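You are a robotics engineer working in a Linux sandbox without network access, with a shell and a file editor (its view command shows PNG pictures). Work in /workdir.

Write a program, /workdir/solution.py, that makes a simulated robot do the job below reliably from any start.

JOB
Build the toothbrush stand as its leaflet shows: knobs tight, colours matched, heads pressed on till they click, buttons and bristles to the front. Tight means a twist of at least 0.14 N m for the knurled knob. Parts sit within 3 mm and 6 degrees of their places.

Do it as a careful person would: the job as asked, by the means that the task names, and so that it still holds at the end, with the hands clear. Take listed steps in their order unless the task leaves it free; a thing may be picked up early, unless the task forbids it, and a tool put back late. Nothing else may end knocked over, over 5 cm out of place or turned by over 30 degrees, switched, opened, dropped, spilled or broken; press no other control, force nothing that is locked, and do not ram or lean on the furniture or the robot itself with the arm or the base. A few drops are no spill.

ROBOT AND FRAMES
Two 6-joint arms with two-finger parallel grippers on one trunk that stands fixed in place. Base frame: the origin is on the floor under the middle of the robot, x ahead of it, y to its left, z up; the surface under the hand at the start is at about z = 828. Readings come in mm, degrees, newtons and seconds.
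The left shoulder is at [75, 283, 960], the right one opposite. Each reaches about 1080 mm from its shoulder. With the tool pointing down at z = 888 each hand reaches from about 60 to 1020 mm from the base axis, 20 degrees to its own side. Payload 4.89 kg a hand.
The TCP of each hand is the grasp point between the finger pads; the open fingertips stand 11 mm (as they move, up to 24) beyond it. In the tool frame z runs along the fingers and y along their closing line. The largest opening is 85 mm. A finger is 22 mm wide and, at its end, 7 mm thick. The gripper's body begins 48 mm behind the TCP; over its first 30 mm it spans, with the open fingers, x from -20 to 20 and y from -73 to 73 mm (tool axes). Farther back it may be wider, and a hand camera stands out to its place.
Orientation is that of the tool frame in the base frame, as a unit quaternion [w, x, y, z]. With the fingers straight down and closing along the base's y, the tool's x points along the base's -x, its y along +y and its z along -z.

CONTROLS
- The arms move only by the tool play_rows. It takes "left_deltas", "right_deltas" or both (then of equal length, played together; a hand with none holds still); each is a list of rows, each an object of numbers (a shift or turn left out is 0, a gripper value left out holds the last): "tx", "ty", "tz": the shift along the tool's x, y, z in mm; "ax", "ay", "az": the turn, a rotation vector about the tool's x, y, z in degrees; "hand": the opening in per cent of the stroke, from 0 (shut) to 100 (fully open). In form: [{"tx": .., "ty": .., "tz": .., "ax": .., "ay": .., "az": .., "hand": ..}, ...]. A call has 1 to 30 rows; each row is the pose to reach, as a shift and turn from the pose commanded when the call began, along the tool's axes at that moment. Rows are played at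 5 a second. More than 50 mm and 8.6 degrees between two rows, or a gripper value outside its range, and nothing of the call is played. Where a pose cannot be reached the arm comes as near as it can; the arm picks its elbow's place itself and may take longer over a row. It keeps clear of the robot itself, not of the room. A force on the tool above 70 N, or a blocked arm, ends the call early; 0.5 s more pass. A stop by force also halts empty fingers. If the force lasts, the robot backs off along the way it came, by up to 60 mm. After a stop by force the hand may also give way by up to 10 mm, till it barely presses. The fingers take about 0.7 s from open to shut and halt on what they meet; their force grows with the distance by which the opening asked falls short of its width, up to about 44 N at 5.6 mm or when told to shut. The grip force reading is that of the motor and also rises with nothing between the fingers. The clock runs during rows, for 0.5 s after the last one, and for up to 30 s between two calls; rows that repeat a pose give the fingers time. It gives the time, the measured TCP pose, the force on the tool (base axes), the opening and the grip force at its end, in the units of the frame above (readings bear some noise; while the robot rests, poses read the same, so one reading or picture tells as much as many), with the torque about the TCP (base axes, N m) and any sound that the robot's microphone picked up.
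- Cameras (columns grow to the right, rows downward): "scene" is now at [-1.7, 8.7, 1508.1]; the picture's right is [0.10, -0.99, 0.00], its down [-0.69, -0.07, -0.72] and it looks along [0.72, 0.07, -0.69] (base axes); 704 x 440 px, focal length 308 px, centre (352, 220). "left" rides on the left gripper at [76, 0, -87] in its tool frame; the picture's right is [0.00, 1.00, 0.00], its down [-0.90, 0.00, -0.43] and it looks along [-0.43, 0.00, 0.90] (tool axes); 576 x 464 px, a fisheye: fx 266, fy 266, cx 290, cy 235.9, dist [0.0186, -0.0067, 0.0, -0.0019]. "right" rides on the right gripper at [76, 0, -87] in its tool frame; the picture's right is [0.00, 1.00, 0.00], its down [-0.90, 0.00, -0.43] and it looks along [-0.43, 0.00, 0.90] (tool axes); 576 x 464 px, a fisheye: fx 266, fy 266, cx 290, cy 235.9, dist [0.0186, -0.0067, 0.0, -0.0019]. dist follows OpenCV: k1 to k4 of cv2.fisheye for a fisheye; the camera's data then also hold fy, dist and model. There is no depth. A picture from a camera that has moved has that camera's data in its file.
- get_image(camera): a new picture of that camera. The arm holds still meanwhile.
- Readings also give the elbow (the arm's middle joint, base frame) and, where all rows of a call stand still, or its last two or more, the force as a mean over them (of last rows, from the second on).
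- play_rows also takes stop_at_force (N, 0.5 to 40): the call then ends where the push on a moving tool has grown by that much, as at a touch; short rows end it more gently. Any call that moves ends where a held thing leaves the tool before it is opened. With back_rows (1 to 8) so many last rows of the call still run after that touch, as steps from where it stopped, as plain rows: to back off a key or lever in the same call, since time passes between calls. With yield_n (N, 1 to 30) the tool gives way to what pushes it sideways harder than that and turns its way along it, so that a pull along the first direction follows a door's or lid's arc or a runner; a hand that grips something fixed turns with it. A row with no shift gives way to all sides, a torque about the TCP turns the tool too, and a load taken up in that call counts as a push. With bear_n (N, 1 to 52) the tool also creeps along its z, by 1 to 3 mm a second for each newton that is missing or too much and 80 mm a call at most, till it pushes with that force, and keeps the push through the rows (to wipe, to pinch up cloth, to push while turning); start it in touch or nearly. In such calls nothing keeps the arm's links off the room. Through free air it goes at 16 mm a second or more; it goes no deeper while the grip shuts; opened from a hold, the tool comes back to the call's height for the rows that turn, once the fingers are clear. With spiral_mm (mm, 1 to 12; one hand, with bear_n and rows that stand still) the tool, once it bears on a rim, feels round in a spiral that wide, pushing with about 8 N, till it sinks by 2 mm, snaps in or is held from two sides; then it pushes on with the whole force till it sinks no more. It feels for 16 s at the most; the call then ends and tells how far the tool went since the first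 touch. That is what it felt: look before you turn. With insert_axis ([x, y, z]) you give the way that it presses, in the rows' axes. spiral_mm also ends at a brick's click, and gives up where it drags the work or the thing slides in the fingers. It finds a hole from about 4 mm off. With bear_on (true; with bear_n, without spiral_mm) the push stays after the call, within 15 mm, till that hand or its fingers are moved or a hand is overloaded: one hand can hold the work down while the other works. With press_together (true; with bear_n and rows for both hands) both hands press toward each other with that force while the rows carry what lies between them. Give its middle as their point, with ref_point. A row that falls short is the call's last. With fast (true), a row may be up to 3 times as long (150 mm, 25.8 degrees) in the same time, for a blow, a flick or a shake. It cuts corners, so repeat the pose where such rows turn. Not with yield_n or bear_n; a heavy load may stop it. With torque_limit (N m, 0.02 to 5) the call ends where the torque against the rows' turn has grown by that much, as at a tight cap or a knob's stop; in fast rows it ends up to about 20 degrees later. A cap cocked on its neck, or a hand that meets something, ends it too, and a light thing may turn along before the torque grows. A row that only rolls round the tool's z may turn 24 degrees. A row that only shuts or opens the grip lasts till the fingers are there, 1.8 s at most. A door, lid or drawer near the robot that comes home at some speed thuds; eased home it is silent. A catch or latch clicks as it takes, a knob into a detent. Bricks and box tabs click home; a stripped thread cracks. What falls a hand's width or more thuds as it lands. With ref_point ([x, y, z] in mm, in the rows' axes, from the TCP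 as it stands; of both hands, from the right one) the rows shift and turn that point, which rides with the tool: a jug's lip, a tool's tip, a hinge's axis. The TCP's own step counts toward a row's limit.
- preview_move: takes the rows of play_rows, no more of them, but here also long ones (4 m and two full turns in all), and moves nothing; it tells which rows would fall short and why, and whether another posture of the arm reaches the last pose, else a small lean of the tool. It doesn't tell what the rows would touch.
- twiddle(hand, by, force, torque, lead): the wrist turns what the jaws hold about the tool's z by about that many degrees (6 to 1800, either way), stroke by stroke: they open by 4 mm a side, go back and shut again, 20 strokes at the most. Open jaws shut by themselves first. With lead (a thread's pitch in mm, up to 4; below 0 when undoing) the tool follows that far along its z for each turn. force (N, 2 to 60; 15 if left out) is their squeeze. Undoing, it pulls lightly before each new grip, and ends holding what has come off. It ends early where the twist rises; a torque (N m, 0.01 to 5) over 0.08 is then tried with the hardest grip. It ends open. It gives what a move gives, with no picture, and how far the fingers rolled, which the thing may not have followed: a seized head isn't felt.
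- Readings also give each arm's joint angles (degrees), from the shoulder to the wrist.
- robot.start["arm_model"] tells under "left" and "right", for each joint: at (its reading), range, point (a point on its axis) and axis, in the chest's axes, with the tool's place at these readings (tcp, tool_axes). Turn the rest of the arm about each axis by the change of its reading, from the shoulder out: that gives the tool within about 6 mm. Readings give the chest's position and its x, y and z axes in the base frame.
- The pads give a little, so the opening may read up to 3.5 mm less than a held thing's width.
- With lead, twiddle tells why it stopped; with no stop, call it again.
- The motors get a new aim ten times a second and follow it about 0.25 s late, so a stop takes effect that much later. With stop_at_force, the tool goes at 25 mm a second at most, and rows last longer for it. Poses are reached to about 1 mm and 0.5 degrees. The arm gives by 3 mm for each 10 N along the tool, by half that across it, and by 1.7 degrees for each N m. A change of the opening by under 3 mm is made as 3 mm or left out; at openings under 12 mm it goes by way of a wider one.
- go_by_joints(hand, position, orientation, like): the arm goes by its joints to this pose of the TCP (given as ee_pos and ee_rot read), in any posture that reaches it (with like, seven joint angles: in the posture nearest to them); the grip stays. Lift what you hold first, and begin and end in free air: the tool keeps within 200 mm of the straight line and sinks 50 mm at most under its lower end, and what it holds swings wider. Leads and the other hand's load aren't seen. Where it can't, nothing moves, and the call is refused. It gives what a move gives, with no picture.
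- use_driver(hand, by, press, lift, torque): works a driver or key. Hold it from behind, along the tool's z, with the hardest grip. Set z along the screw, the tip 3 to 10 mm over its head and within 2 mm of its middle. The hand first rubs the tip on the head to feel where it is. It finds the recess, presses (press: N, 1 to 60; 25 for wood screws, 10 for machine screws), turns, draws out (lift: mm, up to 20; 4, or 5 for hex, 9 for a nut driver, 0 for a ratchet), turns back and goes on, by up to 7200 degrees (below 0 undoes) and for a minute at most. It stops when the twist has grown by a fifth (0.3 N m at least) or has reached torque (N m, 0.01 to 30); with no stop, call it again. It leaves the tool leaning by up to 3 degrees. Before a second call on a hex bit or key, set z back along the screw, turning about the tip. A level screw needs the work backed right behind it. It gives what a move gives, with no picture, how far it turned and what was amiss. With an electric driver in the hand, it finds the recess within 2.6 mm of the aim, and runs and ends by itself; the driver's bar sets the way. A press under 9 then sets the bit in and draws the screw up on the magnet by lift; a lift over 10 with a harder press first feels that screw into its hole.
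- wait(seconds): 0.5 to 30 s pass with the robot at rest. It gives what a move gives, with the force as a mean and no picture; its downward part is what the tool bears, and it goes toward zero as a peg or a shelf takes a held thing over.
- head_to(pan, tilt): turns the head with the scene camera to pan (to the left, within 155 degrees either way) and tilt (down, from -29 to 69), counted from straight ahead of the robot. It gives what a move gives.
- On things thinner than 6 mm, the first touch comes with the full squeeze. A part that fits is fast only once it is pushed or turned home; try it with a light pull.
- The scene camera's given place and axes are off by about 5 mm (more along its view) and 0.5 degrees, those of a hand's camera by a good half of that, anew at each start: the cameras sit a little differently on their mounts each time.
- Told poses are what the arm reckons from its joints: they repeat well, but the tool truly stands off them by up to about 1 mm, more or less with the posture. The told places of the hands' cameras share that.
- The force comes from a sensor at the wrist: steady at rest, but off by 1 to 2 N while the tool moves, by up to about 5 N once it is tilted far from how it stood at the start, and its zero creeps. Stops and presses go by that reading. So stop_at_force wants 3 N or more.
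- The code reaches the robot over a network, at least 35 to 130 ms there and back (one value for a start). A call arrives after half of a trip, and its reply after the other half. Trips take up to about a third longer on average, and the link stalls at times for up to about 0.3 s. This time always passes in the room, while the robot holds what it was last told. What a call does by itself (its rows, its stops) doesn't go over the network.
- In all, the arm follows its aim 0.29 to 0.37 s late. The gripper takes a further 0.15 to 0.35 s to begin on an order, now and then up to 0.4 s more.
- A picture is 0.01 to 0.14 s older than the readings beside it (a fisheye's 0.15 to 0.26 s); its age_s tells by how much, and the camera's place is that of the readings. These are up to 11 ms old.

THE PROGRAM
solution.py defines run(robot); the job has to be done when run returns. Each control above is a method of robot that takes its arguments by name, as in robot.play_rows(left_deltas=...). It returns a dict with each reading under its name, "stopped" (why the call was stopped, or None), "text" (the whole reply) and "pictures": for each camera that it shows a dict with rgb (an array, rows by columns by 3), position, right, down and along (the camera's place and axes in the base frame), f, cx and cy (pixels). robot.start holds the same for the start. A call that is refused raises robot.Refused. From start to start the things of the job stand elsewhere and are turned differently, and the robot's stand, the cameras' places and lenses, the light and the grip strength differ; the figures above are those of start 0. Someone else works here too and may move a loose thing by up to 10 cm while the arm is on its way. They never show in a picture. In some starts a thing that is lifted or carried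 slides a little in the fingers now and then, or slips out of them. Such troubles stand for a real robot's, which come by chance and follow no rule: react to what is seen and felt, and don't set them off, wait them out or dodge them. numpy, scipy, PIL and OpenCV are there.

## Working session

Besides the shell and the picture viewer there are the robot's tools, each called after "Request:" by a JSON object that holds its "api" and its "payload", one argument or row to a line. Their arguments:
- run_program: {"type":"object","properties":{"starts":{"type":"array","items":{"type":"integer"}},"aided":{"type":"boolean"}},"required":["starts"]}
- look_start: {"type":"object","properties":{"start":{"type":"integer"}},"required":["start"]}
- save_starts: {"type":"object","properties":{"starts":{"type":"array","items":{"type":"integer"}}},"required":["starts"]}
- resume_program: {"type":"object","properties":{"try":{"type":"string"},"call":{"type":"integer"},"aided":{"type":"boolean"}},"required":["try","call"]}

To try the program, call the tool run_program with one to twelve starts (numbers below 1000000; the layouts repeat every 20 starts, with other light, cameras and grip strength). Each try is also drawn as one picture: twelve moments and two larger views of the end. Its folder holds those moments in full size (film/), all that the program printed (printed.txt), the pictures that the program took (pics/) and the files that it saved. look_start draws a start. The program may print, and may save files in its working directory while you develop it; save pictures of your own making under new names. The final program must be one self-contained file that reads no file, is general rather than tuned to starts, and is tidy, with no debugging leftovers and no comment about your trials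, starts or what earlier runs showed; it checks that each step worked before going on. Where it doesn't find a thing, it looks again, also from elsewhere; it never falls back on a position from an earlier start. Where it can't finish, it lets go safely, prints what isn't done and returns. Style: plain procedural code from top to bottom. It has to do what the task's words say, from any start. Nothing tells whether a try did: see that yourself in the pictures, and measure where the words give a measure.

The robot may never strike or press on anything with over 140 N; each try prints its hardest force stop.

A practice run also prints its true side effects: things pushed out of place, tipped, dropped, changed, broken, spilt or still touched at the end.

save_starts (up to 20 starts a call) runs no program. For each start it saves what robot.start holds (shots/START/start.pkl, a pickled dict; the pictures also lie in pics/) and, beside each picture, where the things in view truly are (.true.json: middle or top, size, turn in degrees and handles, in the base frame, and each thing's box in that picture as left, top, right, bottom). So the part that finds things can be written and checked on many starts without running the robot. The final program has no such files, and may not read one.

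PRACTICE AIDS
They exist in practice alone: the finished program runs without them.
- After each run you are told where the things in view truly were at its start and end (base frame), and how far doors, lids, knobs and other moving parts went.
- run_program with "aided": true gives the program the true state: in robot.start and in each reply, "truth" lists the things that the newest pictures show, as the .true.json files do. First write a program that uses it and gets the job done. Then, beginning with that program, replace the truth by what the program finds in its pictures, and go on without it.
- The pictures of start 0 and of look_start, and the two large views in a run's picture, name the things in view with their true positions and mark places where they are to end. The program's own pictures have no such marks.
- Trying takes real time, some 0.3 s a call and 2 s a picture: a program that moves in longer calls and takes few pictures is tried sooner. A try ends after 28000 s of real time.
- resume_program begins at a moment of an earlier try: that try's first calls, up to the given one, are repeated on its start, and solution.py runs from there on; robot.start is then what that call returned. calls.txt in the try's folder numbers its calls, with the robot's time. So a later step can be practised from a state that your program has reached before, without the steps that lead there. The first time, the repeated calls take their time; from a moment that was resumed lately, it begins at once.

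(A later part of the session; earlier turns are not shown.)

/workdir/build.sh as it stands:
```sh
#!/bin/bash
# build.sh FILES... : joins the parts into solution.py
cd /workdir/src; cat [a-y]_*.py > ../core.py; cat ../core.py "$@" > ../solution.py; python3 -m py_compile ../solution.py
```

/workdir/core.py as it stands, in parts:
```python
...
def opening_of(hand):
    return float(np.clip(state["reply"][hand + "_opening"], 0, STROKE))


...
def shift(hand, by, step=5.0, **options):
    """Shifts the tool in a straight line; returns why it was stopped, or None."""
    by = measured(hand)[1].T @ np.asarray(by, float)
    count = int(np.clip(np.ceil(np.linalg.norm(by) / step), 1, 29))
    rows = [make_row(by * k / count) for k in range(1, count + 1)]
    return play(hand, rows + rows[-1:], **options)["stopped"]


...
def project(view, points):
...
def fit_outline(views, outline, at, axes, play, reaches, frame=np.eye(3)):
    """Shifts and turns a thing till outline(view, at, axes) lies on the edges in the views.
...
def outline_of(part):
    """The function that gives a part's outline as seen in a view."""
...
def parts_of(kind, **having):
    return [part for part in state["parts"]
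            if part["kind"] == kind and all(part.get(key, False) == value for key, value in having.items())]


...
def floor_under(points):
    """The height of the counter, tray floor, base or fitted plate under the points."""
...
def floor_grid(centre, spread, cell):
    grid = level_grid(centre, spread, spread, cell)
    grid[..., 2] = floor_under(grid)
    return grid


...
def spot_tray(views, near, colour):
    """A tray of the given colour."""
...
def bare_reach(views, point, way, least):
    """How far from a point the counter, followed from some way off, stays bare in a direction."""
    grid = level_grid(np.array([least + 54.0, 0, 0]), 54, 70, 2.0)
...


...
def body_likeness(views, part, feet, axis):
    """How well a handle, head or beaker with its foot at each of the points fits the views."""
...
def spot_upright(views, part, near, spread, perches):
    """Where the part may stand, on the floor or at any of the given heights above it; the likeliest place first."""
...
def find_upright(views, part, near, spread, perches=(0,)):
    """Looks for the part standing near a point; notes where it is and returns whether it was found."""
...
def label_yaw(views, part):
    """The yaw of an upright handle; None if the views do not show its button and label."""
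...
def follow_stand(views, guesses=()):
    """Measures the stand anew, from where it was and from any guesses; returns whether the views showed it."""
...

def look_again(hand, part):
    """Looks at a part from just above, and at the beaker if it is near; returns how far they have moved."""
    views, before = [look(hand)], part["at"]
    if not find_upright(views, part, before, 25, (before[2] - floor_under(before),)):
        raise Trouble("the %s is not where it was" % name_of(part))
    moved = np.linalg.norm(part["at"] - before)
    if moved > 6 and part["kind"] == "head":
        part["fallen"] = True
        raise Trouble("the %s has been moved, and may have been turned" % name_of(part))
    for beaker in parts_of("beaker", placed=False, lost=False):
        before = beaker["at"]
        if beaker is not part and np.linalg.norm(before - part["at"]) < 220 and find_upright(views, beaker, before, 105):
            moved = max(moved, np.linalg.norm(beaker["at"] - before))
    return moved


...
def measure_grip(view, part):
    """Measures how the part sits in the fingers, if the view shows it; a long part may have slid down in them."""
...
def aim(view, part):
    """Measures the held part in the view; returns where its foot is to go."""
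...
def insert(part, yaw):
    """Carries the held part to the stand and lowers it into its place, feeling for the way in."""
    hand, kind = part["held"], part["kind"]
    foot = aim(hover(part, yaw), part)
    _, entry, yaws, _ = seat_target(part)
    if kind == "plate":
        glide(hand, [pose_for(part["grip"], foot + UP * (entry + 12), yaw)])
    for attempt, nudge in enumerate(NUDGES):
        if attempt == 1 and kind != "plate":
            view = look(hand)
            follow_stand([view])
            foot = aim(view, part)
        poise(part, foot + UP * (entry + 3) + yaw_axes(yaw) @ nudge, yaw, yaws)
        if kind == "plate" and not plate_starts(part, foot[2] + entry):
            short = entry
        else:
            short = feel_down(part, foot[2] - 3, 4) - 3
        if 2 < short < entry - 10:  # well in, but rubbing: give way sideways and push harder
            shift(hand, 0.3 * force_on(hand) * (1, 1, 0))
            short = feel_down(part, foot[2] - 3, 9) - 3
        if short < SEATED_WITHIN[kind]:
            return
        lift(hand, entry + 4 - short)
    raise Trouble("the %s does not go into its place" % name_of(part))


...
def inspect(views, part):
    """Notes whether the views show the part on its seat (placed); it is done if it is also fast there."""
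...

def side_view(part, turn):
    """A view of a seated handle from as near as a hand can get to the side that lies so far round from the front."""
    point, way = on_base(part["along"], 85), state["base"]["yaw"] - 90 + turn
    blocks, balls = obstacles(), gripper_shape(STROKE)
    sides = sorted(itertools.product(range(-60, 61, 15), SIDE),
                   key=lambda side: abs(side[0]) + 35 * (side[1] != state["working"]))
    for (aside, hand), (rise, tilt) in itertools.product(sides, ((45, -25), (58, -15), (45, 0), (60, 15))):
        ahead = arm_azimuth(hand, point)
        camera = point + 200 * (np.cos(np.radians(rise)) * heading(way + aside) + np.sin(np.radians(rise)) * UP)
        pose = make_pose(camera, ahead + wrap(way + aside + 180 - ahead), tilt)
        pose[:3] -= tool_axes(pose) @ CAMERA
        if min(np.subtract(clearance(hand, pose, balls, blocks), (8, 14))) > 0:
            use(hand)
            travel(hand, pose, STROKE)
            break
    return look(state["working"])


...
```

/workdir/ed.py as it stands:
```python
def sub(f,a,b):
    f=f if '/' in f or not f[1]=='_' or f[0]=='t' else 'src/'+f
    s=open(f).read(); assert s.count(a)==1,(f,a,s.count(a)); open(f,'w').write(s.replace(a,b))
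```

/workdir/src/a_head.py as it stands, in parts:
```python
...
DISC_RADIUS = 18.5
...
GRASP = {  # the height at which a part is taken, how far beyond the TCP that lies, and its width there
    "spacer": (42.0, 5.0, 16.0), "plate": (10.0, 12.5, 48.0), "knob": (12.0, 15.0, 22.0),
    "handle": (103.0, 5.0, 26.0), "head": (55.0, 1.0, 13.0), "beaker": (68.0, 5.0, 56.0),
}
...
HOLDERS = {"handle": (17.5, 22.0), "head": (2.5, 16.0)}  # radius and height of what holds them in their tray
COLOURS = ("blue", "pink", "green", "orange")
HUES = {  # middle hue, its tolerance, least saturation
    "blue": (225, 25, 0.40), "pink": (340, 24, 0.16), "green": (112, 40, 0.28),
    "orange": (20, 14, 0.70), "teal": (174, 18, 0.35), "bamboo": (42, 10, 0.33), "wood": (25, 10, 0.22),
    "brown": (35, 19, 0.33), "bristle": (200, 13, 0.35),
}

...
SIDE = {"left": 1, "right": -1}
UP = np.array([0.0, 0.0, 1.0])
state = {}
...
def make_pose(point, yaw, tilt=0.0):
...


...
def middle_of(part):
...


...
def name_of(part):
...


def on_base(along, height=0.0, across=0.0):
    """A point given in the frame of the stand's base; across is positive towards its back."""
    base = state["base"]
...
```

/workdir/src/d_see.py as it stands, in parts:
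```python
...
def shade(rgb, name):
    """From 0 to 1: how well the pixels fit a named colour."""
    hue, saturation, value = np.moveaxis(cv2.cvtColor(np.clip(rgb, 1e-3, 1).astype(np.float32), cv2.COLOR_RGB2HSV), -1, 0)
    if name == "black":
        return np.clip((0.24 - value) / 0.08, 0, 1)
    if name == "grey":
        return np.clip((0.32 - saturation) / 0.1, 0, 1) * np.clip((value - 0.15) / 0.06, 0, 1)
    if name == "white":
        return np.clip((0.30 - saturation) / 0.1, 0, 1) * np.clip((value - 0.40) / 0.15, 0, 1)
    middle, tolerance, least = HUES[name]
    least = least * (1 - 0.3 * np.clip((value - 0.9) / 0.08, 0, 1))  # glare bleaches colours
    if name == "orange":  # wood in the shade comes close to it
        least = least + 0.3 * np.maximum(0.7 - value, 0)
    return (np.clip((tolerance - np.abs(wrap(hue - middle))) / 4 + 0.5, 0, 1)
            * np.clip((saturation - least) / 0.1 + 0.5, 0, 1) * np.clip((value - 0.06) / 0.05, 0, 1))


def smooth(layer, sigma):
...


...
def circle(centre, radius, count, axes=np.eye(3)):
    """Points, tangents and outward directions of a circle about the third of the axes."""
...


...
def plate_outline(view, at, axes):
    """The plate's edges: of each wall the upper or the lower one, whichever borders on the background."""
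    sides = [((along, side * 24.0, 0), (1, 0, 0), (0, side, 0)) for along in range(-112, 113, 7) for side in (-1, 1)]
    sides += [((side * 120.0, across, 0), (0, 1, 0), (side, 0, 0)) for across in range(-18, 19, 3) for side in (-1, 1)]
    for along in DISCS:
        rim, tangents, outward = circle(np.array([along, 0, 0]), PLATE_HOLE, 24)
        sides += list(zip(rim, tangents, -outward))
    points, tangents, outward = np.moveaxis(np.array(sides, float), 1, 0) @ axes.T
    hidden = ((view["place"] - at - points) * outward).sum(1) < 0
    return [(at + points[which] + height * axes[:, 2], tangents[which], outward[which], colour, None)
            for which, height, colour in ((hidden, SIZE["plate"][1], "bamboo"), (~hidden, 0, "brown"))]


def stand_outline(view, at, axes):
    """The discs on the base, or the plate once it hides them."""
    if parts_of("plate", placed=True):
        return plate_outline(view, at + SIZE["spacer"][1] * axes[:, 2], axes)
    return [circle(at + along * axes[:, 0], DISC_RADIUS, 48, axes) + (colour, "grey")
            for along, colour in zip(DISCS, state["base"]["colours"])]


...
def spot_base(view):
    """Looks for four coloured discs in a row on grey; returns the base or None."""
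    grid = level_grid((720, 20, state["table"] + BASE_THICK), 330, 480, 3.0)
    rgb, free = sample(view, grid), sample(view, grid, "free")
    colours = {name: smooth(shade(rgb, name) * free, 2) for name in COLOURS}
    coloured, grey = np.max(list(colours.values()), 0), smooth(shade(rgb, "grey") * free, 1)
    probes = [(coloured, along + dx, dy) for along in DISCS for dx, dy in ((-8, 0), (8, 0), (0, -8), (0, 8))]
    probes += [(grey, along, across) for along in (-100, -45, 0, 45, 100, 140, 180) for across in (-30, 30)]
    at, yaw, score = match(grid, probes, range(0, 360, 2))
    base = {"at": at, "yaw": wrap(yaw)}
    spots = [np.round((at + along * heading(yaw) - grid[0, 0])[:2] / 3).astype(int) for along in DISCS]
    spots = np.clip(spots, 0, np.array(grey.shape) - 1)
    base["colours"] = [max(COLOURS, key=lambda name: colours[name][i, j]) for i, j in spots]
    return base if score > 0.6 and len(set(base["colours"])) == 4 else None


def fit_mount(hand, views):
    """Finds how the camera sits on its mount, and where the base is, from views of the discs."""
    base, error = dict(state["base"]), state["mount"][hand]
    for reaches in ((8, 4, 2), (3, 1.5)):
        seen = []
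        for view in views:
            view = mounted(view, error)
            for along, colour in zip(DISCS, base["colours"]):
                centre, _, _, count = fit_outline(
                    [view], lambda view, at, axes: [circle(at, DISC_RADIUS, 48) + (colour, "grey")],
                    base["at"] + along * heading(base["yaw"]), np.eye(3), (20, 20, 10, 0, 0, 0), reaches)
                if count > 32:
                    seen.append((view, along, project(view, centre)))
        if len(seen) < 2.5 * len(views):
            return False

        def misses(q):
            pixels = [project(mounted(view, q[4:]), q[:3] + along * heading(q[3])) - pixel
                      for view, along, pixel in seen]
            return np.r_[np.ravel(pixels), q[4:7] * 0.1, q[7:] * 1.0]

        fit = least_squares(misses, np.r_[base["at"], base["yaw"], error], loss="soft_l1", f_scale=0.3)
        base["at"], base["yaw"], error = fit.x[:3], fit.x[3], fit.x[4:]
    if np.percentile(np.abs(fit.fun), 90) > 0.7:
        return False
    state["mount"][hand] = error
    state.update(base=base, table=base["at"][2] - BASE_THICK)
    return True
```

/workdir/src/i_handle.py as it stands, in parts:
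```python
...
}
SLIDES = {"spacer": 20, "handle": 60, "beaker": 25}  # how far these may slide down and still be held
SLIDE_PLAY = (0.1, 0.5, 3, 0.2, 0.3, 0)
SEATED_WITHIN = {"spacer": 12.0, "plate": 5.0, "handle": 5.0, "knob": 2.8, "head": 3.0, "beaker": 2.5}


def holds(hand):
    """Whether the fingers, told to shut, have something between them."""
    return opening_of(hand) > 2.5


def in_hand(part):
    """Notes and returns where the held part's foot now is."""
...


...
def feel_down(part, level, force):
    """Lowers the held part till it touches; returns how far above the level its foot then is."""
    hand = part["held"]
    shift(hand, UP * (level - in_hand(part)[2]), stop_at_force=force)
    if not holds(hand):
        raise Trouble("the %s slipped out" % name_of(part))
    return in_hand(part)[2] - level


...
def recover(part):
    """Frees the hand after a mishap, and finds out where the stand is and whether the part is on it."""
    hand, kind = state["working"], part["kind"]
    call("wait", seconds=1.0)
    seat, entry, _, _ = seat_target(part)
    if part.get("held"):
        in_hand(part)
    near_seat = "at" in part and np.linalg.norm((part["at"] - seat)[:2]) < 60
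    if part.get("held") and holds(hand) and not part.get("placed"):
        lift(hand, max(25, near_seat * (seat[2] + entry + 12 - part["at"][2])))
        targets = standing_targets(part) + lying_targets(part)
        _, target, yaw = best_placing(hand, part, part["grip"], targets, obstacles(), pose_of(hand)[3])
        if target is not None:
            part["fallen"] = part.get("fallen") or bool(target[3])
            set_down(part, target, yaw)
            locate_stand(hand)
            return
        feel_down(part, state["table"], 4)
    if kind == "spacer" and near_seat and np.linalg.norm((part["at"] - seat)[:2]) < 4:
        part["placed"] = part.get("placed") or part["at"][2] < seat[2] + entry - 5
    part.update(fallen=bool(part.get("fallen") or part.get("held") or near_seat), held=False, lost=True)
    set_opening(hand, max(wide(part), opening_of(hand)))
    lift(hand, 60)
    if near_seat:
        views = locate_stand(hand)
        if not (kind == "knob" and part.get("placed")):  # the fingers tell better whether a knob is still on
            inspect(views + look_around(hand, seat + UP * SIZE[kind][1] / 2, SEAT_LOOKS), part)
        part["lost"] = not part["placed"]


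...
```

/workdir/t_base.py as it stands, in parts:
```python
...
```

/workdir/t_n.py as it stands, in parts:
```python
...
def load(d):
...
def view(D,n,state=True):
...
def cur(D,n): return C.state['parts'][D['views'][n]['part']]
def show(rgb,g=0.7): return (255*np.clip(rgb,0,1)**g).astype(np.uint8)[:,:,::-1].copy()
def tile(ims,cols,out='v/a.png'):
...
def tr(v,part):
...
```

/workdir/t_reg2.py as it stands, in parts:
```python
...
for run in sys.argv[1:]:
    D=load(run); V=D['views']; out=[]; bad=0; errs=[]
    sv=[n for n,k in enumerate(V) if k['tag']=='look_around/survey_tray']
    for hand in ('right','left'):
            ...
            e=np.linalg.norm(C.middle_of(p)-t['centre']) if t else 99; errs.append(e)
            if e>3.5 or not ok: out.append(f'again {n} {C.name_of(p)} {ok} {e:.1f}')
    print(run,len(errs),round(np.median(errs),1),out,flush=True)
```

```bash
cd /workdir && cp -r src old/src13 && cat > t_y.py <<'E'
from ed import sub
sub('i_handle.py','''def holds(hand):
    """Whether the fingers, told to shut, have something between them."""
    return opening_of(hand) > 2.5
''','''def holds(part):
    """Whether the fingers, told to shut, still have the part between them; a handle or head may hang by its thin end."""
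    return opening_of(part["held"]) > (2.5 if part["kind"] in HOLDERS else GRASP[part["kind"]][2] - 4.5)
''')
sub('i_handle.py','''    if not holds(hand):
        raise''','''    if not holds(part):
        raise''')
sub('i_handle.py','''    hand = part["held"]
    shift(hand, UP * (level - in_hand(part)[2]), stop_at_force=force)''','''    shift(part["held"], UP * (level - in_hand(part)[2]), stop_at_force=force)''')
sub('i_handle.py','part.get("held") and holds(hand) and','part.get("held") and holds(part) and')
sub('i_handle.py','SLIDES = {"spacer": 20,','SLIDES = {"spacer": 35,')
sub('i_handle.py','SEATED_WITHIN = {"spacer": 12.0,','SEATED_WITHIN = {"spacer": 40.0,')
sub('a_head.py','''    "brown": (35, 19, 0.33), "bristle": (200, 13, 0.35),''','''    "warm": (35, 19, 0.33), "bristle": (200, 13, 0.35),''')
sub('d_see.py','(~hidden, 0, "brown")','(~hidden, 0, "warm")')
sub('d_see.py','''    least = least * (1 - 0.3 * np.clip((value - 0.9) / 0.08, 0, 1))  # glare bleaches colours
    if name == "orange":  # wood in the shade comes close to it
        least = least + 0.3 * np.maximum(0.7 - value, 0)
''','''    glare = np.clip((value - 0.9) / 0.08, 0, 1)
    least = least * (1 - 0.3 * glare)  # glare bleaches colours, and turns warm ones yellow
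    if name in ("bamboo", "wood", "warm"):
        more = glare * (64 - middle - tolerance) / 2
        middle, tolerance = middle + more, tolerance + more
    if name == "orange":  # wood in the shade comes close to it
        least = least + 0.3 * np.maximum(0.7 - value, 0)
''')
sub('d_see.py','''def stand_outline(view, at, axes):''','''def disc_outline(centre, colour):
    """On the grey base, any warm shade will do for orange."""
    return circle(centre, DISC_RADIUS, 48) + (colour.replace("orange", "warm"), "grey")


def stand_outline(view, at, axes):''')
sub('d_see.py','''    return [circle(at + along * axes[:, 0], DISC_RADIUS, 48, axes) + (colour, "grey")
            for along, colour in zip(DISCS, state["base"]["colours"])]''','''    return [disc_outline(at + along * axes[:, 0], colour) for along, colour in zip(DISCS, state["base"]["colours"])]''')
sub('d_see.py','''[view], lambda view, at, axes: [circle(at, DISC_RADIUS, 48) + (colour, "grey")],''','''[view], lambda view, at, axes: [disc_outline(at, colour)],''')
sub('d_see.py','''    coloured, grey = np.max(list(colours.values()), 0), smooth(shade(rgb, "grey") * free, 1)
    probes = [(coloured, along + dx, dy) for along in DISCS for dx, dy in ((-8, 0), (8, 0), (0, -8), (0, 8))]
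''','''    coloured, grey = np.max(list(colours.values()), 0), smooth(shade(rgb, "grey") * free, 1)
    known = state.get("base", {}).get("colours")
    probes = [(colours[known[number]] if known else coloured, along + dx, dy)
              for number, along in enumerate(DISCS) for dx, dy in ((-8, 0), (8, 0), (0, -8), (0, 8))]
''')
sub('d_see.py','''base["colours"] = [max(''','''base["colours"] = known or [max(''')
E
python3 t_y.py && ./build.sh z_none.py && cat > t_gl.py <<'E'
"""Calibration and survey under simulated over- and underexposure."""
from t_n import *
import time
def gained(v,g):
    v=dict(v); v['rgb']=np.clip(v['rgb']*g,0,1); return v
gains=[float(a) for a in sys.argv[1].split(',')]
for run in sys.argv[2:]:
    D=load(run); V=D['views']; s=int(run.split('start')[1])
    T=[t for k in V[:3] for t in k['truth'] or [] if 'base' in t['name']]
    for hand in('right','left'):
        ns=[n for n,k in enumerate(V) if k['tag']=='look_around/calibrate' and k['hand']==hand][:8]
        if not ns: continue
        out=[]
        for g in gains:
            views=[gained(view(D,n),g) for n in ns]; C.state['base']=copy.deepcopy(V[ns[0]]['base']); C.state['mount']={h:np.zeros(6) for h in('left','right')}; C.state['table']=828.
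            b=C.spot_base(views[0]); C.state['base']=b or C.state['base']
            ok=C.fit_mount(hand,views)
            out.append(f"g{g} clip {np.mean(views[0]['rgb'].max(2)>.98):.2f} spot {b is not None} fit {ok} {np.round(C.state['base']['at'],1).tolist()} {C.state['base']['yaw']:.2f}")
        print(run,hand,*out,sep='\n   ',flush=True)
E
python3 t_gl.py 1,1.15,1.3 030_start148; python3 t_gl.py 0.6,1,1.3,1.5,1.8 027_start118 029_start127 021_start70
```

```text
030_start148
   right
   g1.0 clip 0.34 spot True fit True [655.5, 24.7, 850.8] -87.42
   g1.15 clip 0.42 spot True fit True [655.6, 24.7, 850.8] -87.40
   g1.3 clip 0.48 spot True fit True [655.6, 24.6, 850.7] -87.39
027_start118
   right
   g0.6 clip 0.00 spot True fit True [735.1, -59.6, 850.3] 100.18
   g1.0 clip 0.31 spot True fit True [735.1, -59.6, 850.3] 100.17
   g1.3 clip 0.54 spot True fit True [735.1, -59.6, 850.2] 100.14
   g1.5 clip 0.61 spot True fit True [735.2, -59.6, 850.2] 100.18
   g1.8 clip 0.66 spot True fit True [735.2, -59.6, 850.2] 100.27
027_start118
   left
   g0.6 clip 0.00 spot True fit True [735.2, -58.9, 850.2] 100.31
   g1.0 clip 0.08 spot True fit True [735.2, -58.9, 850.2] 100.31
   g1.3 clip 0.42 spot True fit True [735.2, -58.9, 850.2] 100.32
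   g1.5 clip 0.53 spot True fit True [735.3, -58.8, 850.2] 100.35
   g1.8 clip 0.62 spot True fit True [735.3, -58.8, 850.1] 100.40
029_start127
   right
   g0.6 clip 0.00 spot True fit True [657.0, 64.8, 850.7] -94.35
   g1.0 clip 0.01 spot True fit True [657.0, 64.8, 850.7] -94.35
   g1.3 clip 0.30 spot True fit True [657.0, 64.8, 850.7] -94.33
   g1.5 clip 0.41 spot True fit True [657.0, 64.8, 850.6] -94.36
   g1.8 clip 0.48 spot True fit True [657.0, 64.8, 850.6] -94.35
029_start127
   left
   g0.6 clip 0.00 spot True fit True [657.1, 63.9, 851.5] -94.48
   g1.0 clip 0.00 spot True fit True [657.1, 63.9, 851.5] -94.48
   g1.3 clip 0.24 spot True fit True [657.1, 63.9, 851.5] -94.48
   g1.5 clip 0.35 spot True fit True [657.2, 63.9, 851.4] -94.46
   g1.8 clip 0.45 spot True fit True [657.2, 63.9, 851.3] -94.45
021_start70
   right
   g0.6 clip 0.00 spot True fit True [697.1, 123.5, 850.6] -90.19
   g1.0 clip 0.00 spot True fit True [697.1, 123.5, 850.6] -90.15
   g1.3 clip 0.18 spot True fit True [697.1, 123.6, 850.6] -90.15
   g1.5 clip 0.28 spot True fit True [697.1, 123.5, 850.6] -90.16
   g1.8 clip 0.37 spot True fit True [697.1, 123.5, 850.6] -90.22
021_start70
   left
   g0.6 clip 0.00 spot True fit True [697.6, 123.0, 851.0] -90.20
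   g1.0 clip 0.00 spot True fit True [697.6, 123.0, 851.0] -90.20
   g1.3 clip 0.05 spot True fit True [697.6, 123.0, 851.0] -90.20
   g1.5 clip 0.15 spot True fit True [697.6, 123.0, 851.0] -90.20
   g1.8 clip 0.27 spot True fit True [697.6, 123.0, 850.9] -90.18
```

```bash
cd /workdir && cat > t_gl2.py <<'E'
"""Replays a run's looks under simulated overexposure; prints what changes."""
from t_n import *
def gained(v,g):
    v=dict(v); v['rgb']=np.clip(v['rgb']*g,0,1); return v
def replay(D,G):
    V=D['views']; R={}
    vw=lambda n: gained(view(D,n),G[V[n]['hand']])
    sv=[n for n,k in enumerate(V) if k['tag']=='look_around/survey_tray']
    for hand in ('right','left'):
        allns=[n for n in sv if V[n]['hand']==hand]; ns=allns[-3:]
        v=[vw(n) for n in allns[:-3]]; tray=D['trays'][hand]
        t=C.spot_tray(v,C.on_base(36)+(0,C.SIDE[hand]*280,0),'grey' if hand=='right' else 'black')
        R['tray '+hand]=(t is not None,np.r_[t['at'][:2]/3,t['yaw']/2] if t else None)
        if hand=='left':
            R['room']=(True,np.array([C.bare_reach(v,tray['at'],tray['yaw']+180,146)/10])); R['edge']=(True,np.array([C.bare_reach(v,tray['at'],180,112)/10]))
        views=[vw(n) for n in ns]; C.state['holders']=[]
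        for i,p in enumerate([p for k in(('handle','head') if hand=='right' else ('plate','beaker','spacer','knob')) for p in C.parts_of(k)]):
            near=tray['at']+C.UP*(18 if p['kind']=='plate' else 0); ok=C.find_upright(views,p,near,140)
            T=[t for t in (tr(v,p) for v in views) if t] if ok else []
            R[f'survey {i} {C.name_of(p)}']=(ok,np.array([min([np.linalg.norm(C.middle_of(p)-t['centre']) for t in T],default=99)]))
    C.state['holders']=[]; C.state['busy']=[]
    for n,k in enumerate(V):
        tag=k['tag']
        if k['part'] is None: continue
        if tag.startswith('look_again'):
            v=vw(n); p=cur(D,n); b=p['at']; ok=C.find_upright([v],p,b,25,(b[2]-C.floor_under(b),))
            R[f'again {n} {C.name_of(p)}']=(ok,p['at'].copy())
        if tag.startswith('hover') or tag.startswith('plate_starts'):
            v=vw(n); p=cur(D,n); ok=C.follow_stand([v]); R[f'stand {n}']=(ok,2*np.r_[C.state['base']['at'],2*C.state['base']['yaw']])
            C.measured=lambda hand,v=v: v['tool']; 
            C.pose_of=lambda hand,v=v: C.make_pose(v['tool'][0],np.degrees(np.arctan2(-v['tool'][1][0,1],v['tool'][1][1,1])))
            f=C.aim(v,p); R[f'grip {n} {C.name_of(p)}']=(True,2*(p['at']-f)*(1,1,.4))
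        if tag.startswith('advance') or tag.startswith('side_view'):
            v=vw(n); p=cur(D,n); C.inspect([v],p); R[f'inspect {n} {C.name_of(p)}']=(p['placed'],None)
            if p['kind']=='handle':
                y=C.label_yaw([v],p); R[f'label {n} {C.name_of(p)}']=(y is not None,None if y is None else np.array([y]))
    return R
levels=[float(a) for a in sys.argv[1].split(',')]
for run in sys.argv[2:]:
    D=load(run); V=D['views']; R0=replay(D,dict(left=1,right=1))
    for lv in levels:
        G={}
        for h in('left','right'):
            v=view(D,[n for n,k in enumerate(V) if k['hand']==h][0]); G[h]=0.98/np.percentile(v['rgb'].max(2),100*(1-lv))
        R=replay(D,G); out=[]
        for k,(ok,x) in R.items():
            ok0,x0=R0[k]
            if ok!=ok0: out.append(f'{k} {ok0}->{ok}')
            elif x is not None and x0 is not None and np.abs(x-x0).max()>1.6: out.append(f'{k} d={np.round(x-x0,1).tolist()}')
        print(run,lv,{h:round(float(g),2) for h,g in G.items()},len(R),out,flush=True)
E
nproc; (for r in 029_start126 029_start127 029_start128 029_start129; do python3 t_gl2.py 0.33,0.45 $r & done; wait; for r in 029_start133 029_start137 029_start138 029_start145; do python3 t_gl2.py 0.33,0.45 $r & done; wait) 2>&1
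```

```text
2
Traceback (most recent call last):
  File "/workdir/t_gl2.py", line 40, in <module>
    D=load(run); V=D['views']; R0=replay(D,dict(left=1,right=1))
                                  ~~~~~~^^^^^^^^^^^^^^^^^^^^^^^^
  File "/workdir/t_gl2.py", line 18, in replay
    near=tray['at']+C.UP*(18 if p['kind']=='plate' else 0); ok=C.find_upright(views,p,near,140)
                                                               ~~~~~~~~~~~~~~^^^^^^^^^^^^^^^^^^
  File "/workdir/core.py", line 1033, in find_upright
    fits = [fit for fit in fits if fit[2] > least and not ruled_out(part, *fit[:2])]
                                                          ~~~~~~~~~^^^^^^^^^^^^^^^^
  File "/workdir/core.py", line 1002, in ruled_out
    or points[0, 0] > state["edge"] + BARE_DEPTH):
                      ~~~~~^^^^^^^^
KeyError: 'edge'
Traceback (most recent call last):
  File "/workdir/t_gl2.py", line 40, in <module>
    D=load(run); V=D['views']; R0=replay(D,dict(left=1,right=1))
                                  ~~~~~~^^^^^^^^^^^^^^^^^^^^^^^^
  File "/workdir/t_gl2.py", line 18, in replay
    near=tray['at']+C.UP*(18 if p['kind']=='plate' else 0); ok=C.find_upright(views,p,near,140)
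                                                               ~~~~~~~~~~~~~~^^^^^^^^^^^^^^^^^^
  File "/workdir/core.py", line 1033, in find_upright
    fits = [fit for fit in fits if fit[2] > least and not ruled_out(part, *fit[:2])]
                                                          ~~~~~~~~~^^^^^^^^^^^^^^^^
  File "/workdir/core.py", line 1002, in ruled_out
    or points[0, 0] > state["edge"] + BARE_DEPTH):
                      ~~~~~^^^^^^^^
KeyError: 'edge'
Traceback (most recent call last):
  File "/workdir/t_gl2.py", line 40, in <module>
    D=load(run); V=D['views']; R0=replay(D,dict(left=1,right=1))
                                  ~~~~~~^^^^^^^^^^^^^^^^^^^^^^^^
  File "/workdir/t_gl2.py", line 18, in replay
    near=tray['at']+C.UP*(18 if p['kind']=='plate' else 0); ok=C.find_upright(views,p,near,140)
                                                               ~~~~~~~~~~~~~~^^^^^^^^^^^^^^^^^^
  File "/workdir/core.py", line 1033, in find_upright
    fits = [fit for fit in fits if fit[2] > least and not ruled_out(part, *fit[:2])]
                                                          ~~~~~~~~~^^^^^^^^^^^^^^^^
  File "/workdir/core.py", line 1002, in ruled_out
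    or points[0, 0] > state["edge"] + BARE_DEPTH):
                      ~~~~~^^^^^^^^
KeyError: 'edge'
Traceback (most recent call last):
  File "/workdir/t_gl2.py", line 40, in <module>
    D=load(run); V=D['views']; R0=replay(D,dict(left=1,right=1))
                                  ~~~~~~^^^^^^^^^^^^^^^^^^^^^^^^
  File "/workdir/t_gl2.py", line 18, in replay
    near=tray['at']+C.UP*(18 if p['kind']=='plate' else 0); ok=C.find_upright(views,p,near,140)
                                                               ~~~~~~~~~~~~~~^^^^^^^^^^^^^^^^^^
  File "/workdir/core.py", line 1033, in find_upright
    fits = [fit for fit in fits if fit[2] > least and not ruled_out(part, *fit[:2])]
                                                          ~~~~~~~~~^^^^^^^^^^^^^^^^
  File "/workdir/core.py", line 1002, in ruled_out
    or points[0, 0] > state["edge"] + BARE_DEPTH):
                      ~~~~~^^^^^^^^
KeyError: 'edge'
Traceback (most recent call last):
  File "/workdir/t_gl2.py", line 40, in <module>
    D=load(run); V=D['views']; R0=replay(D,dict(left=1,right=1))
                                  ~~~~~~^^^^^^^^^^^^^^^^^^^^^^^^
  File "/workdir/t_gl2.py", line 18, in replay
    near=tray['at']+C.UP*(18 if p['kind']=='plate' else 0); ok=C.find_upright(views,p,near,140)
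                                                               ~~~~~~~~~~~~~~^^^^^^^^^^^^^^^^^^
  File "/workdir/core.py", line 1033, in find_upright
    fits = [fit for fit in fits if fit[2] > least and not ruled_out(part, *fit[:2])]
                                                          ~~~~~~~~~^^^^^^^^^^^^^^^^
  File "/workdir/core.py", line 1002, in ruled_out
    or points[0, 0] > state["edge"] + BARE_DEPTH):
                      ~~~~~^^^^^^^^
KeyError: 'edge'
Traceback (most recent call last):
  File "/workdir/t_gl2.py", line 40, in <module>
    D=load(run); V=D['views']; R0=replay(D,dict(left=1,right=1))
                                  ~~~~~~^^^^^^^^^^^^^^^^^^^^^^^^
  File "/workdir/t_gl2.py", line 18, in replay
    near=tray['at']+C.UP*(18 if p['kind']=='plate' else 0); ok=C.find_upright(views,p,near,140)
                                                               ~~~~~~~~~~~~~~^^^^^^^^^^^^^^^^^^
  File "/workdir/core.py", line 1033, in find_upright
    fits = [fit for fit in fits if fit[2] > least and not ruled_out(part, *fit[:2])]
                                                          ~~~~~~~~~^^^^^^^^^^^^^^^^
  File "/workdir/core.py", line 1002, in ruled_out
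    or points[0, 0] > state["edge"] + BARE_DEPTH):
                      ~~~~~^^^^^^^^
KeyError: 'edge'
Traceback (most recent call last):
  File "/workdir/t_gl2.py", line 40, in <module>
    D=load(run); V=D['views']; R0=replay(D,dict(left=1,right=1))
                                  ~~~~~~^^^^^^^^^^^^^^^^^^^^^^^^
  File "/workdir/t_gl2.py", line 18, in replay
    near=tray['at']+C.UP*(18 if p['kind']=='plate' else 0); ok=C.find_upright(views,p,near,140)
                                                               ~~~~~~~~~~~~~~^^^^^^^^^^^^^^^^^^
  File "/workdir/core.py", line 1033, in find_upright
    fits = [fit for fit in fits if fit[2] > least and not ruled_out(part, *fit[:2])]
                                                          ~~~~~~~~~^^^^^^^^^^^^^^^^
  File "/workdir/core.py", line 1002, in ruled_out
    or points[0, 0] > state["edge"] + BARE_DEPTH):
                      ~~~~~^^^^^^^^
KeyError: 'edge'
Traceback (most recent call last):
  File "/workdir/t_gl2.py", line 40, in <module>
    D=load(run); V=D['views']; R0=replay(D,dict(left=1,right=1))
                                  ~~~~~~^^^^^^^^^^^^^^^^^^^^^^^^
  File "/workdir/t_gl2.py", line 18, in replay
    near=tray['at']+C.UP*(18 if p['kind']=='plate' else 0); ok=C.find_upright(views,p,near,140)
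                                                               ~~~~~~~~~~~~~~^^^^^^^^^^^^^^^^^^
  File "/workdir/core.py", line 1033, in find_upright
    fits = [fit for fit in fits if fit[2] > least and not ruled_out(part, *fit[:2])]
                                                          ~~~~~~~~~^^^^^^^^^^^^^^^^
  File "/workdir/core.py", line 1002, in ruled_out
    or points[0, 0] > state["edge"] + BARE_DEPTH):
                      ~~~~~^^^^^^^^
KeyError: 'edge'
```

```bash
cd /workdir && sed -i "s|R\['edge'\]=(True,np.array(\[C.bare_reach(v,tray\['at'\],180,112)/10\]))|R['edge']=(True,np.array([C.bare_reach(v,tray['at'],180,112)/10])); C.state['edge']=tray['at'][0]-10*R['edge'][1][0]|" t_gl2.py && (for r in 029_start126 029_start127; do python3 t_gl2.py 0.33,0.45 $r & done; wait; for r in 029_start128 029_start129; do python3 t_gl2.py 0.33,0.45 $r & done; wait;  for r in 029_start133 029_start137; do python3 t_gl2.py 0.33,0.45 $r & done; wait) 2>&1 | tail -30
```

```text
029_start127 0.33 {'left': 1.46, 'right': 1.33} 78 ['survey 5 knob True->False', 'again 47 orange handle True->False', 'inspect 56 pink head True->False']
029_start126 0.33 {'left': 1.89, 'right': 1.92} 78 ['again 44 pink handle True->False']
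029_start127 0.45 {'left': 1.78, 'right': 1.65} 78 ['survey 1 pink handle True->False', 'survey 3 orange handle True->False', 'survey 5 knob d=[102.7]', 'again 41 pink handle True->False', 'again 47 orange handle True->False', 'stand 48 True->False', 'stand 55 d=[4.0, -0.1, 0.0, -0.7]', 'inspect 56 pink head True->False', 'stand 58 True->False', 'inspect 62 orange head True->False']
029_start126 0.45 {'left': 2.38, 'right': 2.4} 78 ['survey 1 pink handle True->False', 'survey 3 orange handle True->False', 'survey 3 spacer True->False', 'again 38 orange handle True->False', 'again 44 pink handle True->False', 'stand 45 True->False', 'grip 45 pink handle d=[-2.4, -2.3, 0.5]', 'inspect 46 pink handle True->False', 'stand 48 True->False', 'again 56 pink head True->False', 'stand 57 d=[0.8, -0.6, -0.0, -1.7]', 'stand 63 True->False']
029_start129 0.33 {'left': 1.91, 'right': 1.8} 78 ['again 38 knob False->True', 'again 51 pink handle True->False', 'again 57 orange handle True->False']
029_start128 0.33 {'left': 1.64, 'right': 1.68} 82 ['again 53 pink handle True->False', 'again 54 pink handle True->False', 'again 60 orange handle True->False', 'stand 61 d=[2.1, -0.2, -0.0, -2.4]', 'inspect 78 beaker False->True']
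029_start129 0.45 {'left': 2.55, 'right': 2.55} 78 ['survey 1 pink handle True->False', 'survey 3 orange handle True->False', 'survey 7 orange head True->False', 'survey 0 plate d=[44.6]', 'again 38 knob False->True', 'grip 49 blue handle d=[-2.4, 0.6, 1.7]', 'again 51 pink handle True->False', 'label 53 pink handle d=[-1.6]', 'again 57 orange handle True->False', 'stand 61 d=[-0.7, 0.1, -0.0, -1.7]', 'again 64 pink head True->False', 'grip 65 pink head d=[-1.4, 1.9, 0.3]', 'inspect 66 pink head True->False', 'stand 68 d=[0.3, 0.2, -0.0, 1.9]', 'stand 71 True->False', 'grip 71 orange head d=[-3.2, 1.2, -0.9]', 'inspect 72 orange head True->False']
029_start128 0.45 {'left': 2.12, 'right': 2.17} 82 ['survey 1 pink handle True->False', 'survey 3 orange handle True->False', 'grip 39 plate d=[-2.1, 3.9, 2.3]', 'grip 47 blue handle d=[-0.5, 2.9, 1.8]', 'again 49 pink handle True->False', 'again 53 pink handle True->False', 'again 54 pink handle True->False', 'again 60 orange handle True->False', 'stand 61 True->False', 'grip 65 blue head d=[1.2, 1.6, 0.2]', 'again 67 pink head True->False', 'stand 68 d=[0.8, -0.2, -0.0, -3.0]', 'grip 68 pink head d=[-1.8, 0.0, -1.0]', 'inspect 69 pink head True->False', 'stand 71 d=[0.0, -0.2, -0.0, -1.9]', 'grip 71 green head d=[1.7, -0.2, 0.6]', 'grip 74 orange head d=[-2.6, -0.9, -1.3]', 'inspect 75 orange head True->False']
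029_start133 0.33 {'left': 1.57, 'right': 1.45} 78 []
029_start137 0.33 {'left': 1.77, 'right': 1.76} 78 ['grip 51 orange head d=[2.0, 0.5, 0.0]']
029_start133 0.45 {'left': 1.86, 'right': 1.76} 78 ['survey 1 pink handle True->False', 'survey 3 orange handle True->False', 'edge d=[-2.6]', 'again 55 orange handle True->False', 'grip 62 pink head d=[1.7, 0.2, -0.0]']
029_start137 0.45 {'left': 2.34, 'right': 2.08} 78 ['edge d=[-2.8]', 'again 38 orange handle True->False', 'stand 39 True->False', 'again 44 pink handle True->False', 'again 57 pink head True->False']
```

```bash
cd /workdir && cat > t_y.py <<'E'
from t_n import *
ims=[]
for run,g,ns in (('029_start127',1.33,(41,47)),('029_start129',1.8,(51,57))):
    D=load(run)
    for n in ns:
        v=view(D,n); v['rgb']=np.clip(v['rgb']*g,0,1); p=cur(D,n); c=C.project(v,p['at']+C.UP*110).astype(int)
        crop=lambda a:cv2.resize(np.pad(a,((90,90),(90,90),(0,0)))[c[1]:c[1]+180,c[0]:c[0]+180],None,fx=2.3,fy=2.3)
        ims.append(crop(show(v['rgb'],1))); ims.append(crop(show(np.repeat(C.shade(v['rgb'],p['colour'])[...,None],3,2),1)))
tile(ims,4)
E
python3 t_y.py
```

```text
(no output)
```

View /workdir/v/a.png

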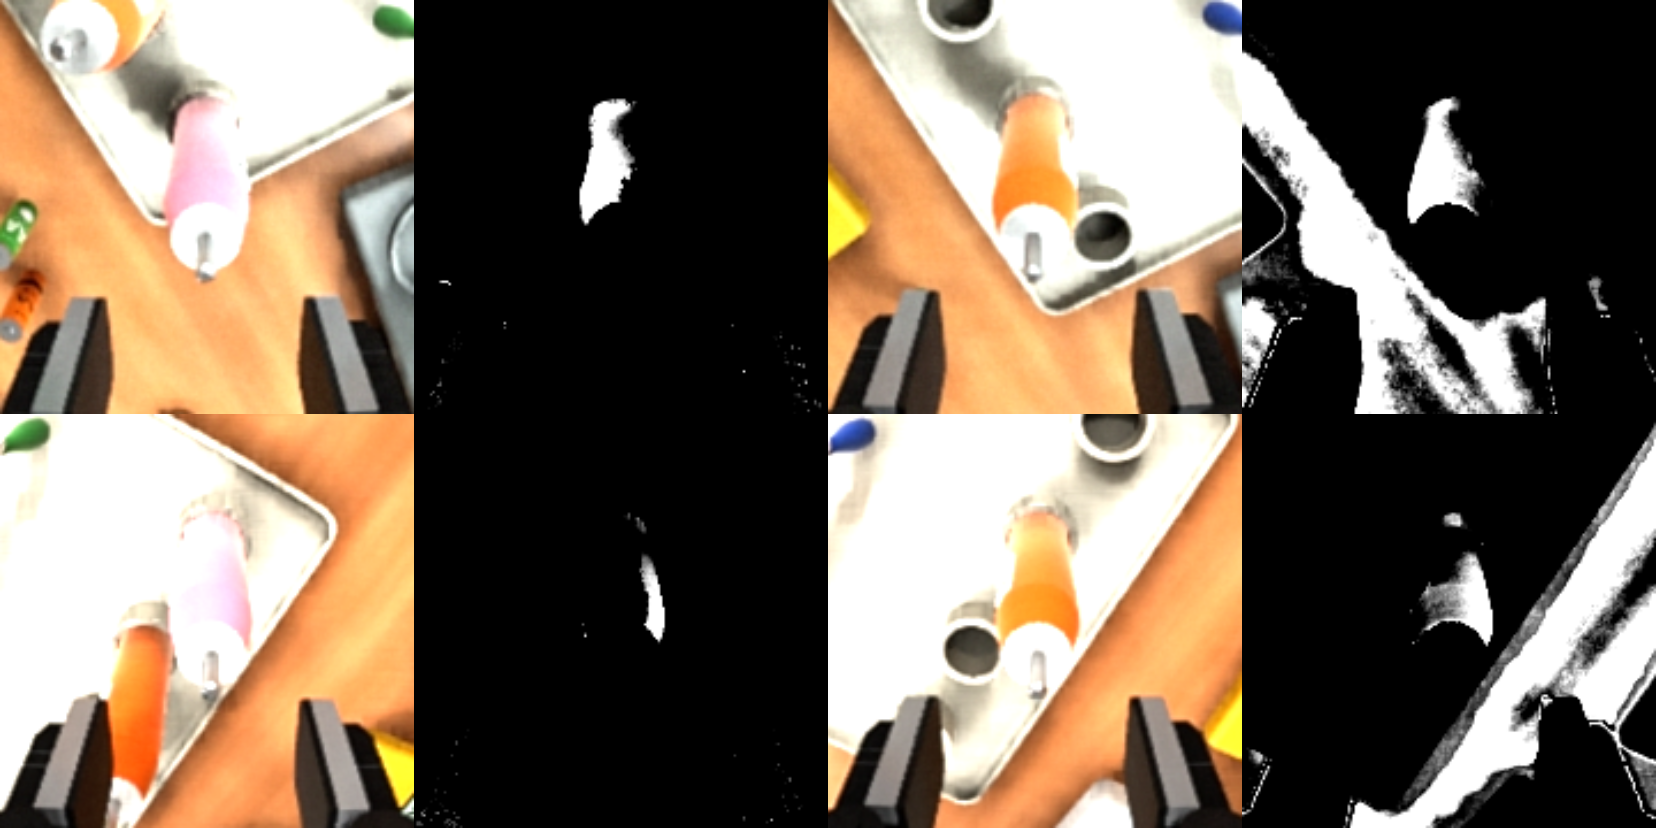

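```bash
cd /workdir && cat > t_y.py <<'E'
from ed import sub
sub('a_head.py','''HUES = {  # middle hue, its tolerance, least saturation
    "blue": (225, 25, 0.40), "pink": (340, 24, 0.16), "green": (112, 40, 0.28),
    "orange": (20, 14, 0.70), "teal": (174, 18, 0.35), "bamboo": (42, 10, 0.33), "wood": (25, 10, 0.22),
    "warm": (35, 19, 0.33), "bristle": (200, 13, 0.35),
}''','''HUES = {  # middle hue, its tolerance, least saturation, and how far glare may shift the hue
    "blue": (225, 25, 0.40, 0), "pink": (340, 24, 0.16, -22), "green": (112, 40, 0.28, 0),
    "orange": (20, 14, 0.70, 10), "teal": (174, 18, 0.35, 0), "bristle": (200, 13, 0.35, 0),
    "bamboo": (42, 10, 0.33, 12), "wood": (25, 10, 0.22, 29), "warm": (35, 19, 0.33, 10),
}''')
sub('d_see.py','''    middle, tolerance, least = HUES[name]
    glare = np.clip((value - 0.9) / 0.08, 0, 1)
    least = least * (1 - 0.3 * glare)  # glare bleaches colours, and turns warm ones yellow
    if name in ("bamboo", "wood", "warm"):
        more = glare * (64 - middle - tolerance) / 2
        middle, tolerance = middle + more, tolerance + more
''','''    middle, tolerance, least, drift = HUES[name]
    glare = np.clip((value - 0.9) / 0.08, 0, 1)
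    middle, tolerance = middle + glare * drift / 2, tolerance + glare * abs(drift) / 2
    least = least - glare * (0.03 + 0.26 * least)  # glare also bleaches colours
''')
E
python3 t_y.py && ./build.sh z_none.py && (for r in 029_start126 029_start127; do python3 t_gl2.py 0.33,0.45 $r & done; wait; for r in 029_start128 029_start129; do python3 t_gl2.py 0.33,0.45 $r & done; wait;  for r in 029_start133 029_start137; do python3 t_gl2.py 0.33,0.45 $r & done; wait) 2>&1 | tail -30
```

```text
029_start126 0.33 {'left': 1.89, 'right': 1.92} 78 ['again 44 pink handle True->False']
029_start127 0.33 {'left': 1.46, 'right': 1.33} 78 ['survey 5 knob True->False']
029_start126 0.45 {'left': 2.38, 'right': 2.4} 78 ['survey 1 pink handle True->False', 'survey 3 spacer True->False', 'again 38 orange handle True->False', 'again 44 pink handle True->False', 'stand 45 True->False', 'grip 45 pink handle d=[-2.4, -2.3, 0.6]', 'inspect 46 pink handle True->False', 'label 46 pink handle d=[-6.9]', 'stand 48 True->False', 'again 56 pink head True->False', 'stand 57 d=[0.8, -0.6, -0.0, -1.7]', 'stand 63 True->False']
029_start127 0.45 {'left': 1.78, 'right': 1.65} 78 ['survey 1 pink handle True->False', 'survey 3 orange handle True->False', 'survey 5 knob d=[102.7]', 'again 41 pink handle True->False', 'again 47 orange handle True->False', 'stand 48 True->False', 'stand 55 d=[4.0, -0.0, 0.0, -0.8]', 'inspect 56 pink head True->False', 'stand 58 d=[2.3, -0.4, 0.0, 1.1]', 'inspect 62 orange head True->False']
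029_start129 0.33 {'left': 1.91, 'right': 1.8} 78 ['again 38 knob False->True', 'again 51 pink handle True->False']
029_start128 0.33 {'left': 1.64, 'right': 1.68} 82 ['stand 61 d=[1.6, -0.2, -0.0, -1.9]', 'inspect 78 beaker False->True']
029_start129 0.45 {'left': 2.55, 'right': 2.55} 78 ['survey 1 pink handle True->False', 'survey 3 orange handle True->False', 'survey 0 plate d=[44.6]', 'again 38 knob False->True', 'grip 49 blue handle d=[-2.5, 0.6, 1.7]', 'again 51 pink handle True->False', 'again 57 orange handle True->False', 'stand 61 d=[-0.7, 0.1, -0.0, -1.7]', 'again 64 pink head True->False', 'grip 65 pink head d=[-1.5, 1.7, 0.5]', 'inspect 66 pink head True->False', 'stand 68 d=[0.8, 0.0, 0.0, 2.1]', 'stand 71 True->False', 'grip 71 orange head d=[-2.6, 1.1, -0.4]', 'inspect 72 orange head True->False']
029_start128 0.45 {'left': 2.12, 'right': 2.17} 82 ['survey 1 pink handle True->False', 'survey 3 orange handle True->False', 'grip 39 plate d=[-1.9, 4.0, 2.0]', 'grip 47 blue handle d=[-0.6, 2.9, 1.8]', 'again 49 pink handle True->False', 'again 53 pink handle True->False', 'again 54 pink handle True->False', 'label 56 pink handle d=[-1.9]', 'again 60 orange handle True->False', 'stand 61 True->False', 'again 67 pink head True->False', 'stand 68 d=[0.7, -0.2, -0.0, -2.7]', 'grip 68 pink head d=[-1.8, 0.2, -1.0]', 'inspect 69 pink head True->False', 'stand 71 d=[0.1, -0.1, -0.0, -1.9]', 'grip 71 green head d=[1.6, -0.2, 0.6]']
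029_start137 0.33 {'left': 1.77, 'right': 1.76} 78 ['grip 51 orange head d=[2.0, 0.4, 0.0]']
029_start133 0.33 {'left': 1.57, 'right': 1.45} 78 []
029_start137 0.45 {'left': 2.34, 'right': 2.08} 78 ['edge d=[-2.4]', 'stand 39 True->False', 'again 44 pink handle True->False']
029_start133 0.45 {'left': 1.86, 'right': 1.76} 78 ['survey 1 pink handle True->False', 'survey 3 orange handle True->False', 'edge d=[-2.2]', 'grip 62 pink head d=[1.9, 0.2, -0.0]']
```

```bash
cd /workdir && sed -i "s|D=load(run); V=D\['views'\]; out=\[\]|D=load(run); C.state['edge']=D['trays']['left']['at'][0]-140; V=D['views']; out=[]|" t_reg2.py && (python3 t_reg2.py 027_start118 023_start98 024_start106 030_start152 029_start127 030_start141 & python3 t_reg2.py 030_start140 028_start125 021_start70 023_start95 021_start61 025_start112 025_start113; wait) 2>&1 | tail -20; cat > t_y.py <<'E'
from t_n import *
D=load('030_start151'); v=view(D,29); p=cur(D,29)
C.measured=lambda hand,v=v: v['tool']; C.pose_of=lambda hand,v=v: C.make_pose(v['tool'][0],np.degrees(np.arctan2(-v['tool'][1][0,1],v['tool'][1][1,1])))
f=C.fit_outline
def g(*a,**k):
    r=f(*a,**k); print(np.round(r[0],1),r[2:]); return r
C.fit_outline=g
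C.measure_grip(v,p); print(C.middle_of(p)-tr(v,p)['centre'])
c=C.project(v,p['at']+C.UP*55).astype(int); cv2.imwrite('v/a.png',cv2.resize(show(v['rgb'])[c[1]-100:c[1]+100,c[0]-120:c[0]+120],None,fx=3,fy=3))
E
python3 t_y.py
```

```text
030_start140 27 1.6 ['again 61 knob False 216.7', 'again 122 knob False 257.4', 'again 135 blue handle False 139.9', 'again 146 pink handle False 139.3', 'again 157 green handle False 140.4', 'again 168 orange handle False 140.5', 'again 179 blue head False 137.4', 'again 190 pink head False 138.1', 'again 258 orange head False 137.9', 'again 269 beaker False 857.6']
027_start118 23 0.8 []
028_start125 24 1.1 ['again 109 orange head True 3.8']
023_start98 29 0.8 ['again 86 pink head True 4.3']
021_start70 16 1.7 []
024_start106 28 0.9 ['again 44 knob False 65.2']
023_start95 28 0.6 []
030_start152 28 0.9 ['again 59 orange handle False 1.0', 'again 82 beaker False 1367.3']
021_start61 16 1.3 []
029_start127 28 1.6 []
025_start112 28 0.8 []
030_start141 17 1.2 []
025_start113 28 1.3 ['survey spacer True 5.8']
[ 773.9 -100.2  928.6] (np.float64(0.1951219512195122), 8)
[ 773.9 -101.   921.8] (np.float64(0.10526315789473684), 4)
[ 773.9 -100.3  917.1] (np.float64(0.25), 9)
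[ 773.9 -100.5  915.2] (np.float64(0.2777777777777778), 10)
[ 773.9 -101.1  906.3] (np.float64(0.918918918918919), 34)
[ 773.9 -101.   906.2] (np.float64(0.8461538461538461), 33)
[ 773.9 -100.6  902. ] (np.float64(0.18604651162790697), 8)
[ 773.9 -101.1  906.3] (np.float64(0.9743589743589743), 38)
[-0.08495196 -0.0666175   0.77704244]
```

```bash
cd /workdir && cat > t_y.py <<'E'
from t_n import *
D=load('030_start152'); C.state['edge']=480; v=view(D,59); p=cur(D,59); b=p['at']
print(C.spot_upright([v],p,b,25,(0,)))
feet=C.floor_grid(b,40,2.0); print(C.body_likeness([v],p,feet,C.UP).max())
r=C.fit_outline([v],C.outline_of(p),b,p['axes'],(8,8,0,0,0,0),(8,4,2)); print(r[0]-b,r[2:])
c=C.project(v,p['at']+C.UP*110).astype(int)
crop=lambda a:cv2.resize(np.pad(a,((90,90),(90,90),(0,0)))[c[1]:c[1]+180,c[0]:c[0]+180],None,fx=2.3,fy=2.3)
tile([crop(show(v['rgb'],1)),crop(show(np.repeat(C.shade(v['rgb'],p['colour'])[...,None],3,2),1))],2)
E
python3 t_y.py
```

```text
[(array([ 680.0257589 , -281.15927105,  831.36939889]), array([[-0.00167071,  0.9999986 ,  0.        ],
       [-0.9999986 , -0.00167071,  0.        ],
       [ 0.        ,  0.        ,  1.        ]])), (array([ 666.0257589 , -259.15927105,  831.36939889]), array([[-0.00167071,  0.9999986 ,  0.        ],
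       [-0.9999986 , -0.00167071,  0.        ],
       [ 0.        ,  0.        ,  1.        ]]))]
0.44302258
[ 9.54455923e-01 -6.04377310e-01  3.13207238e-10] (np.float64(0.32894736842105265), 25)
```

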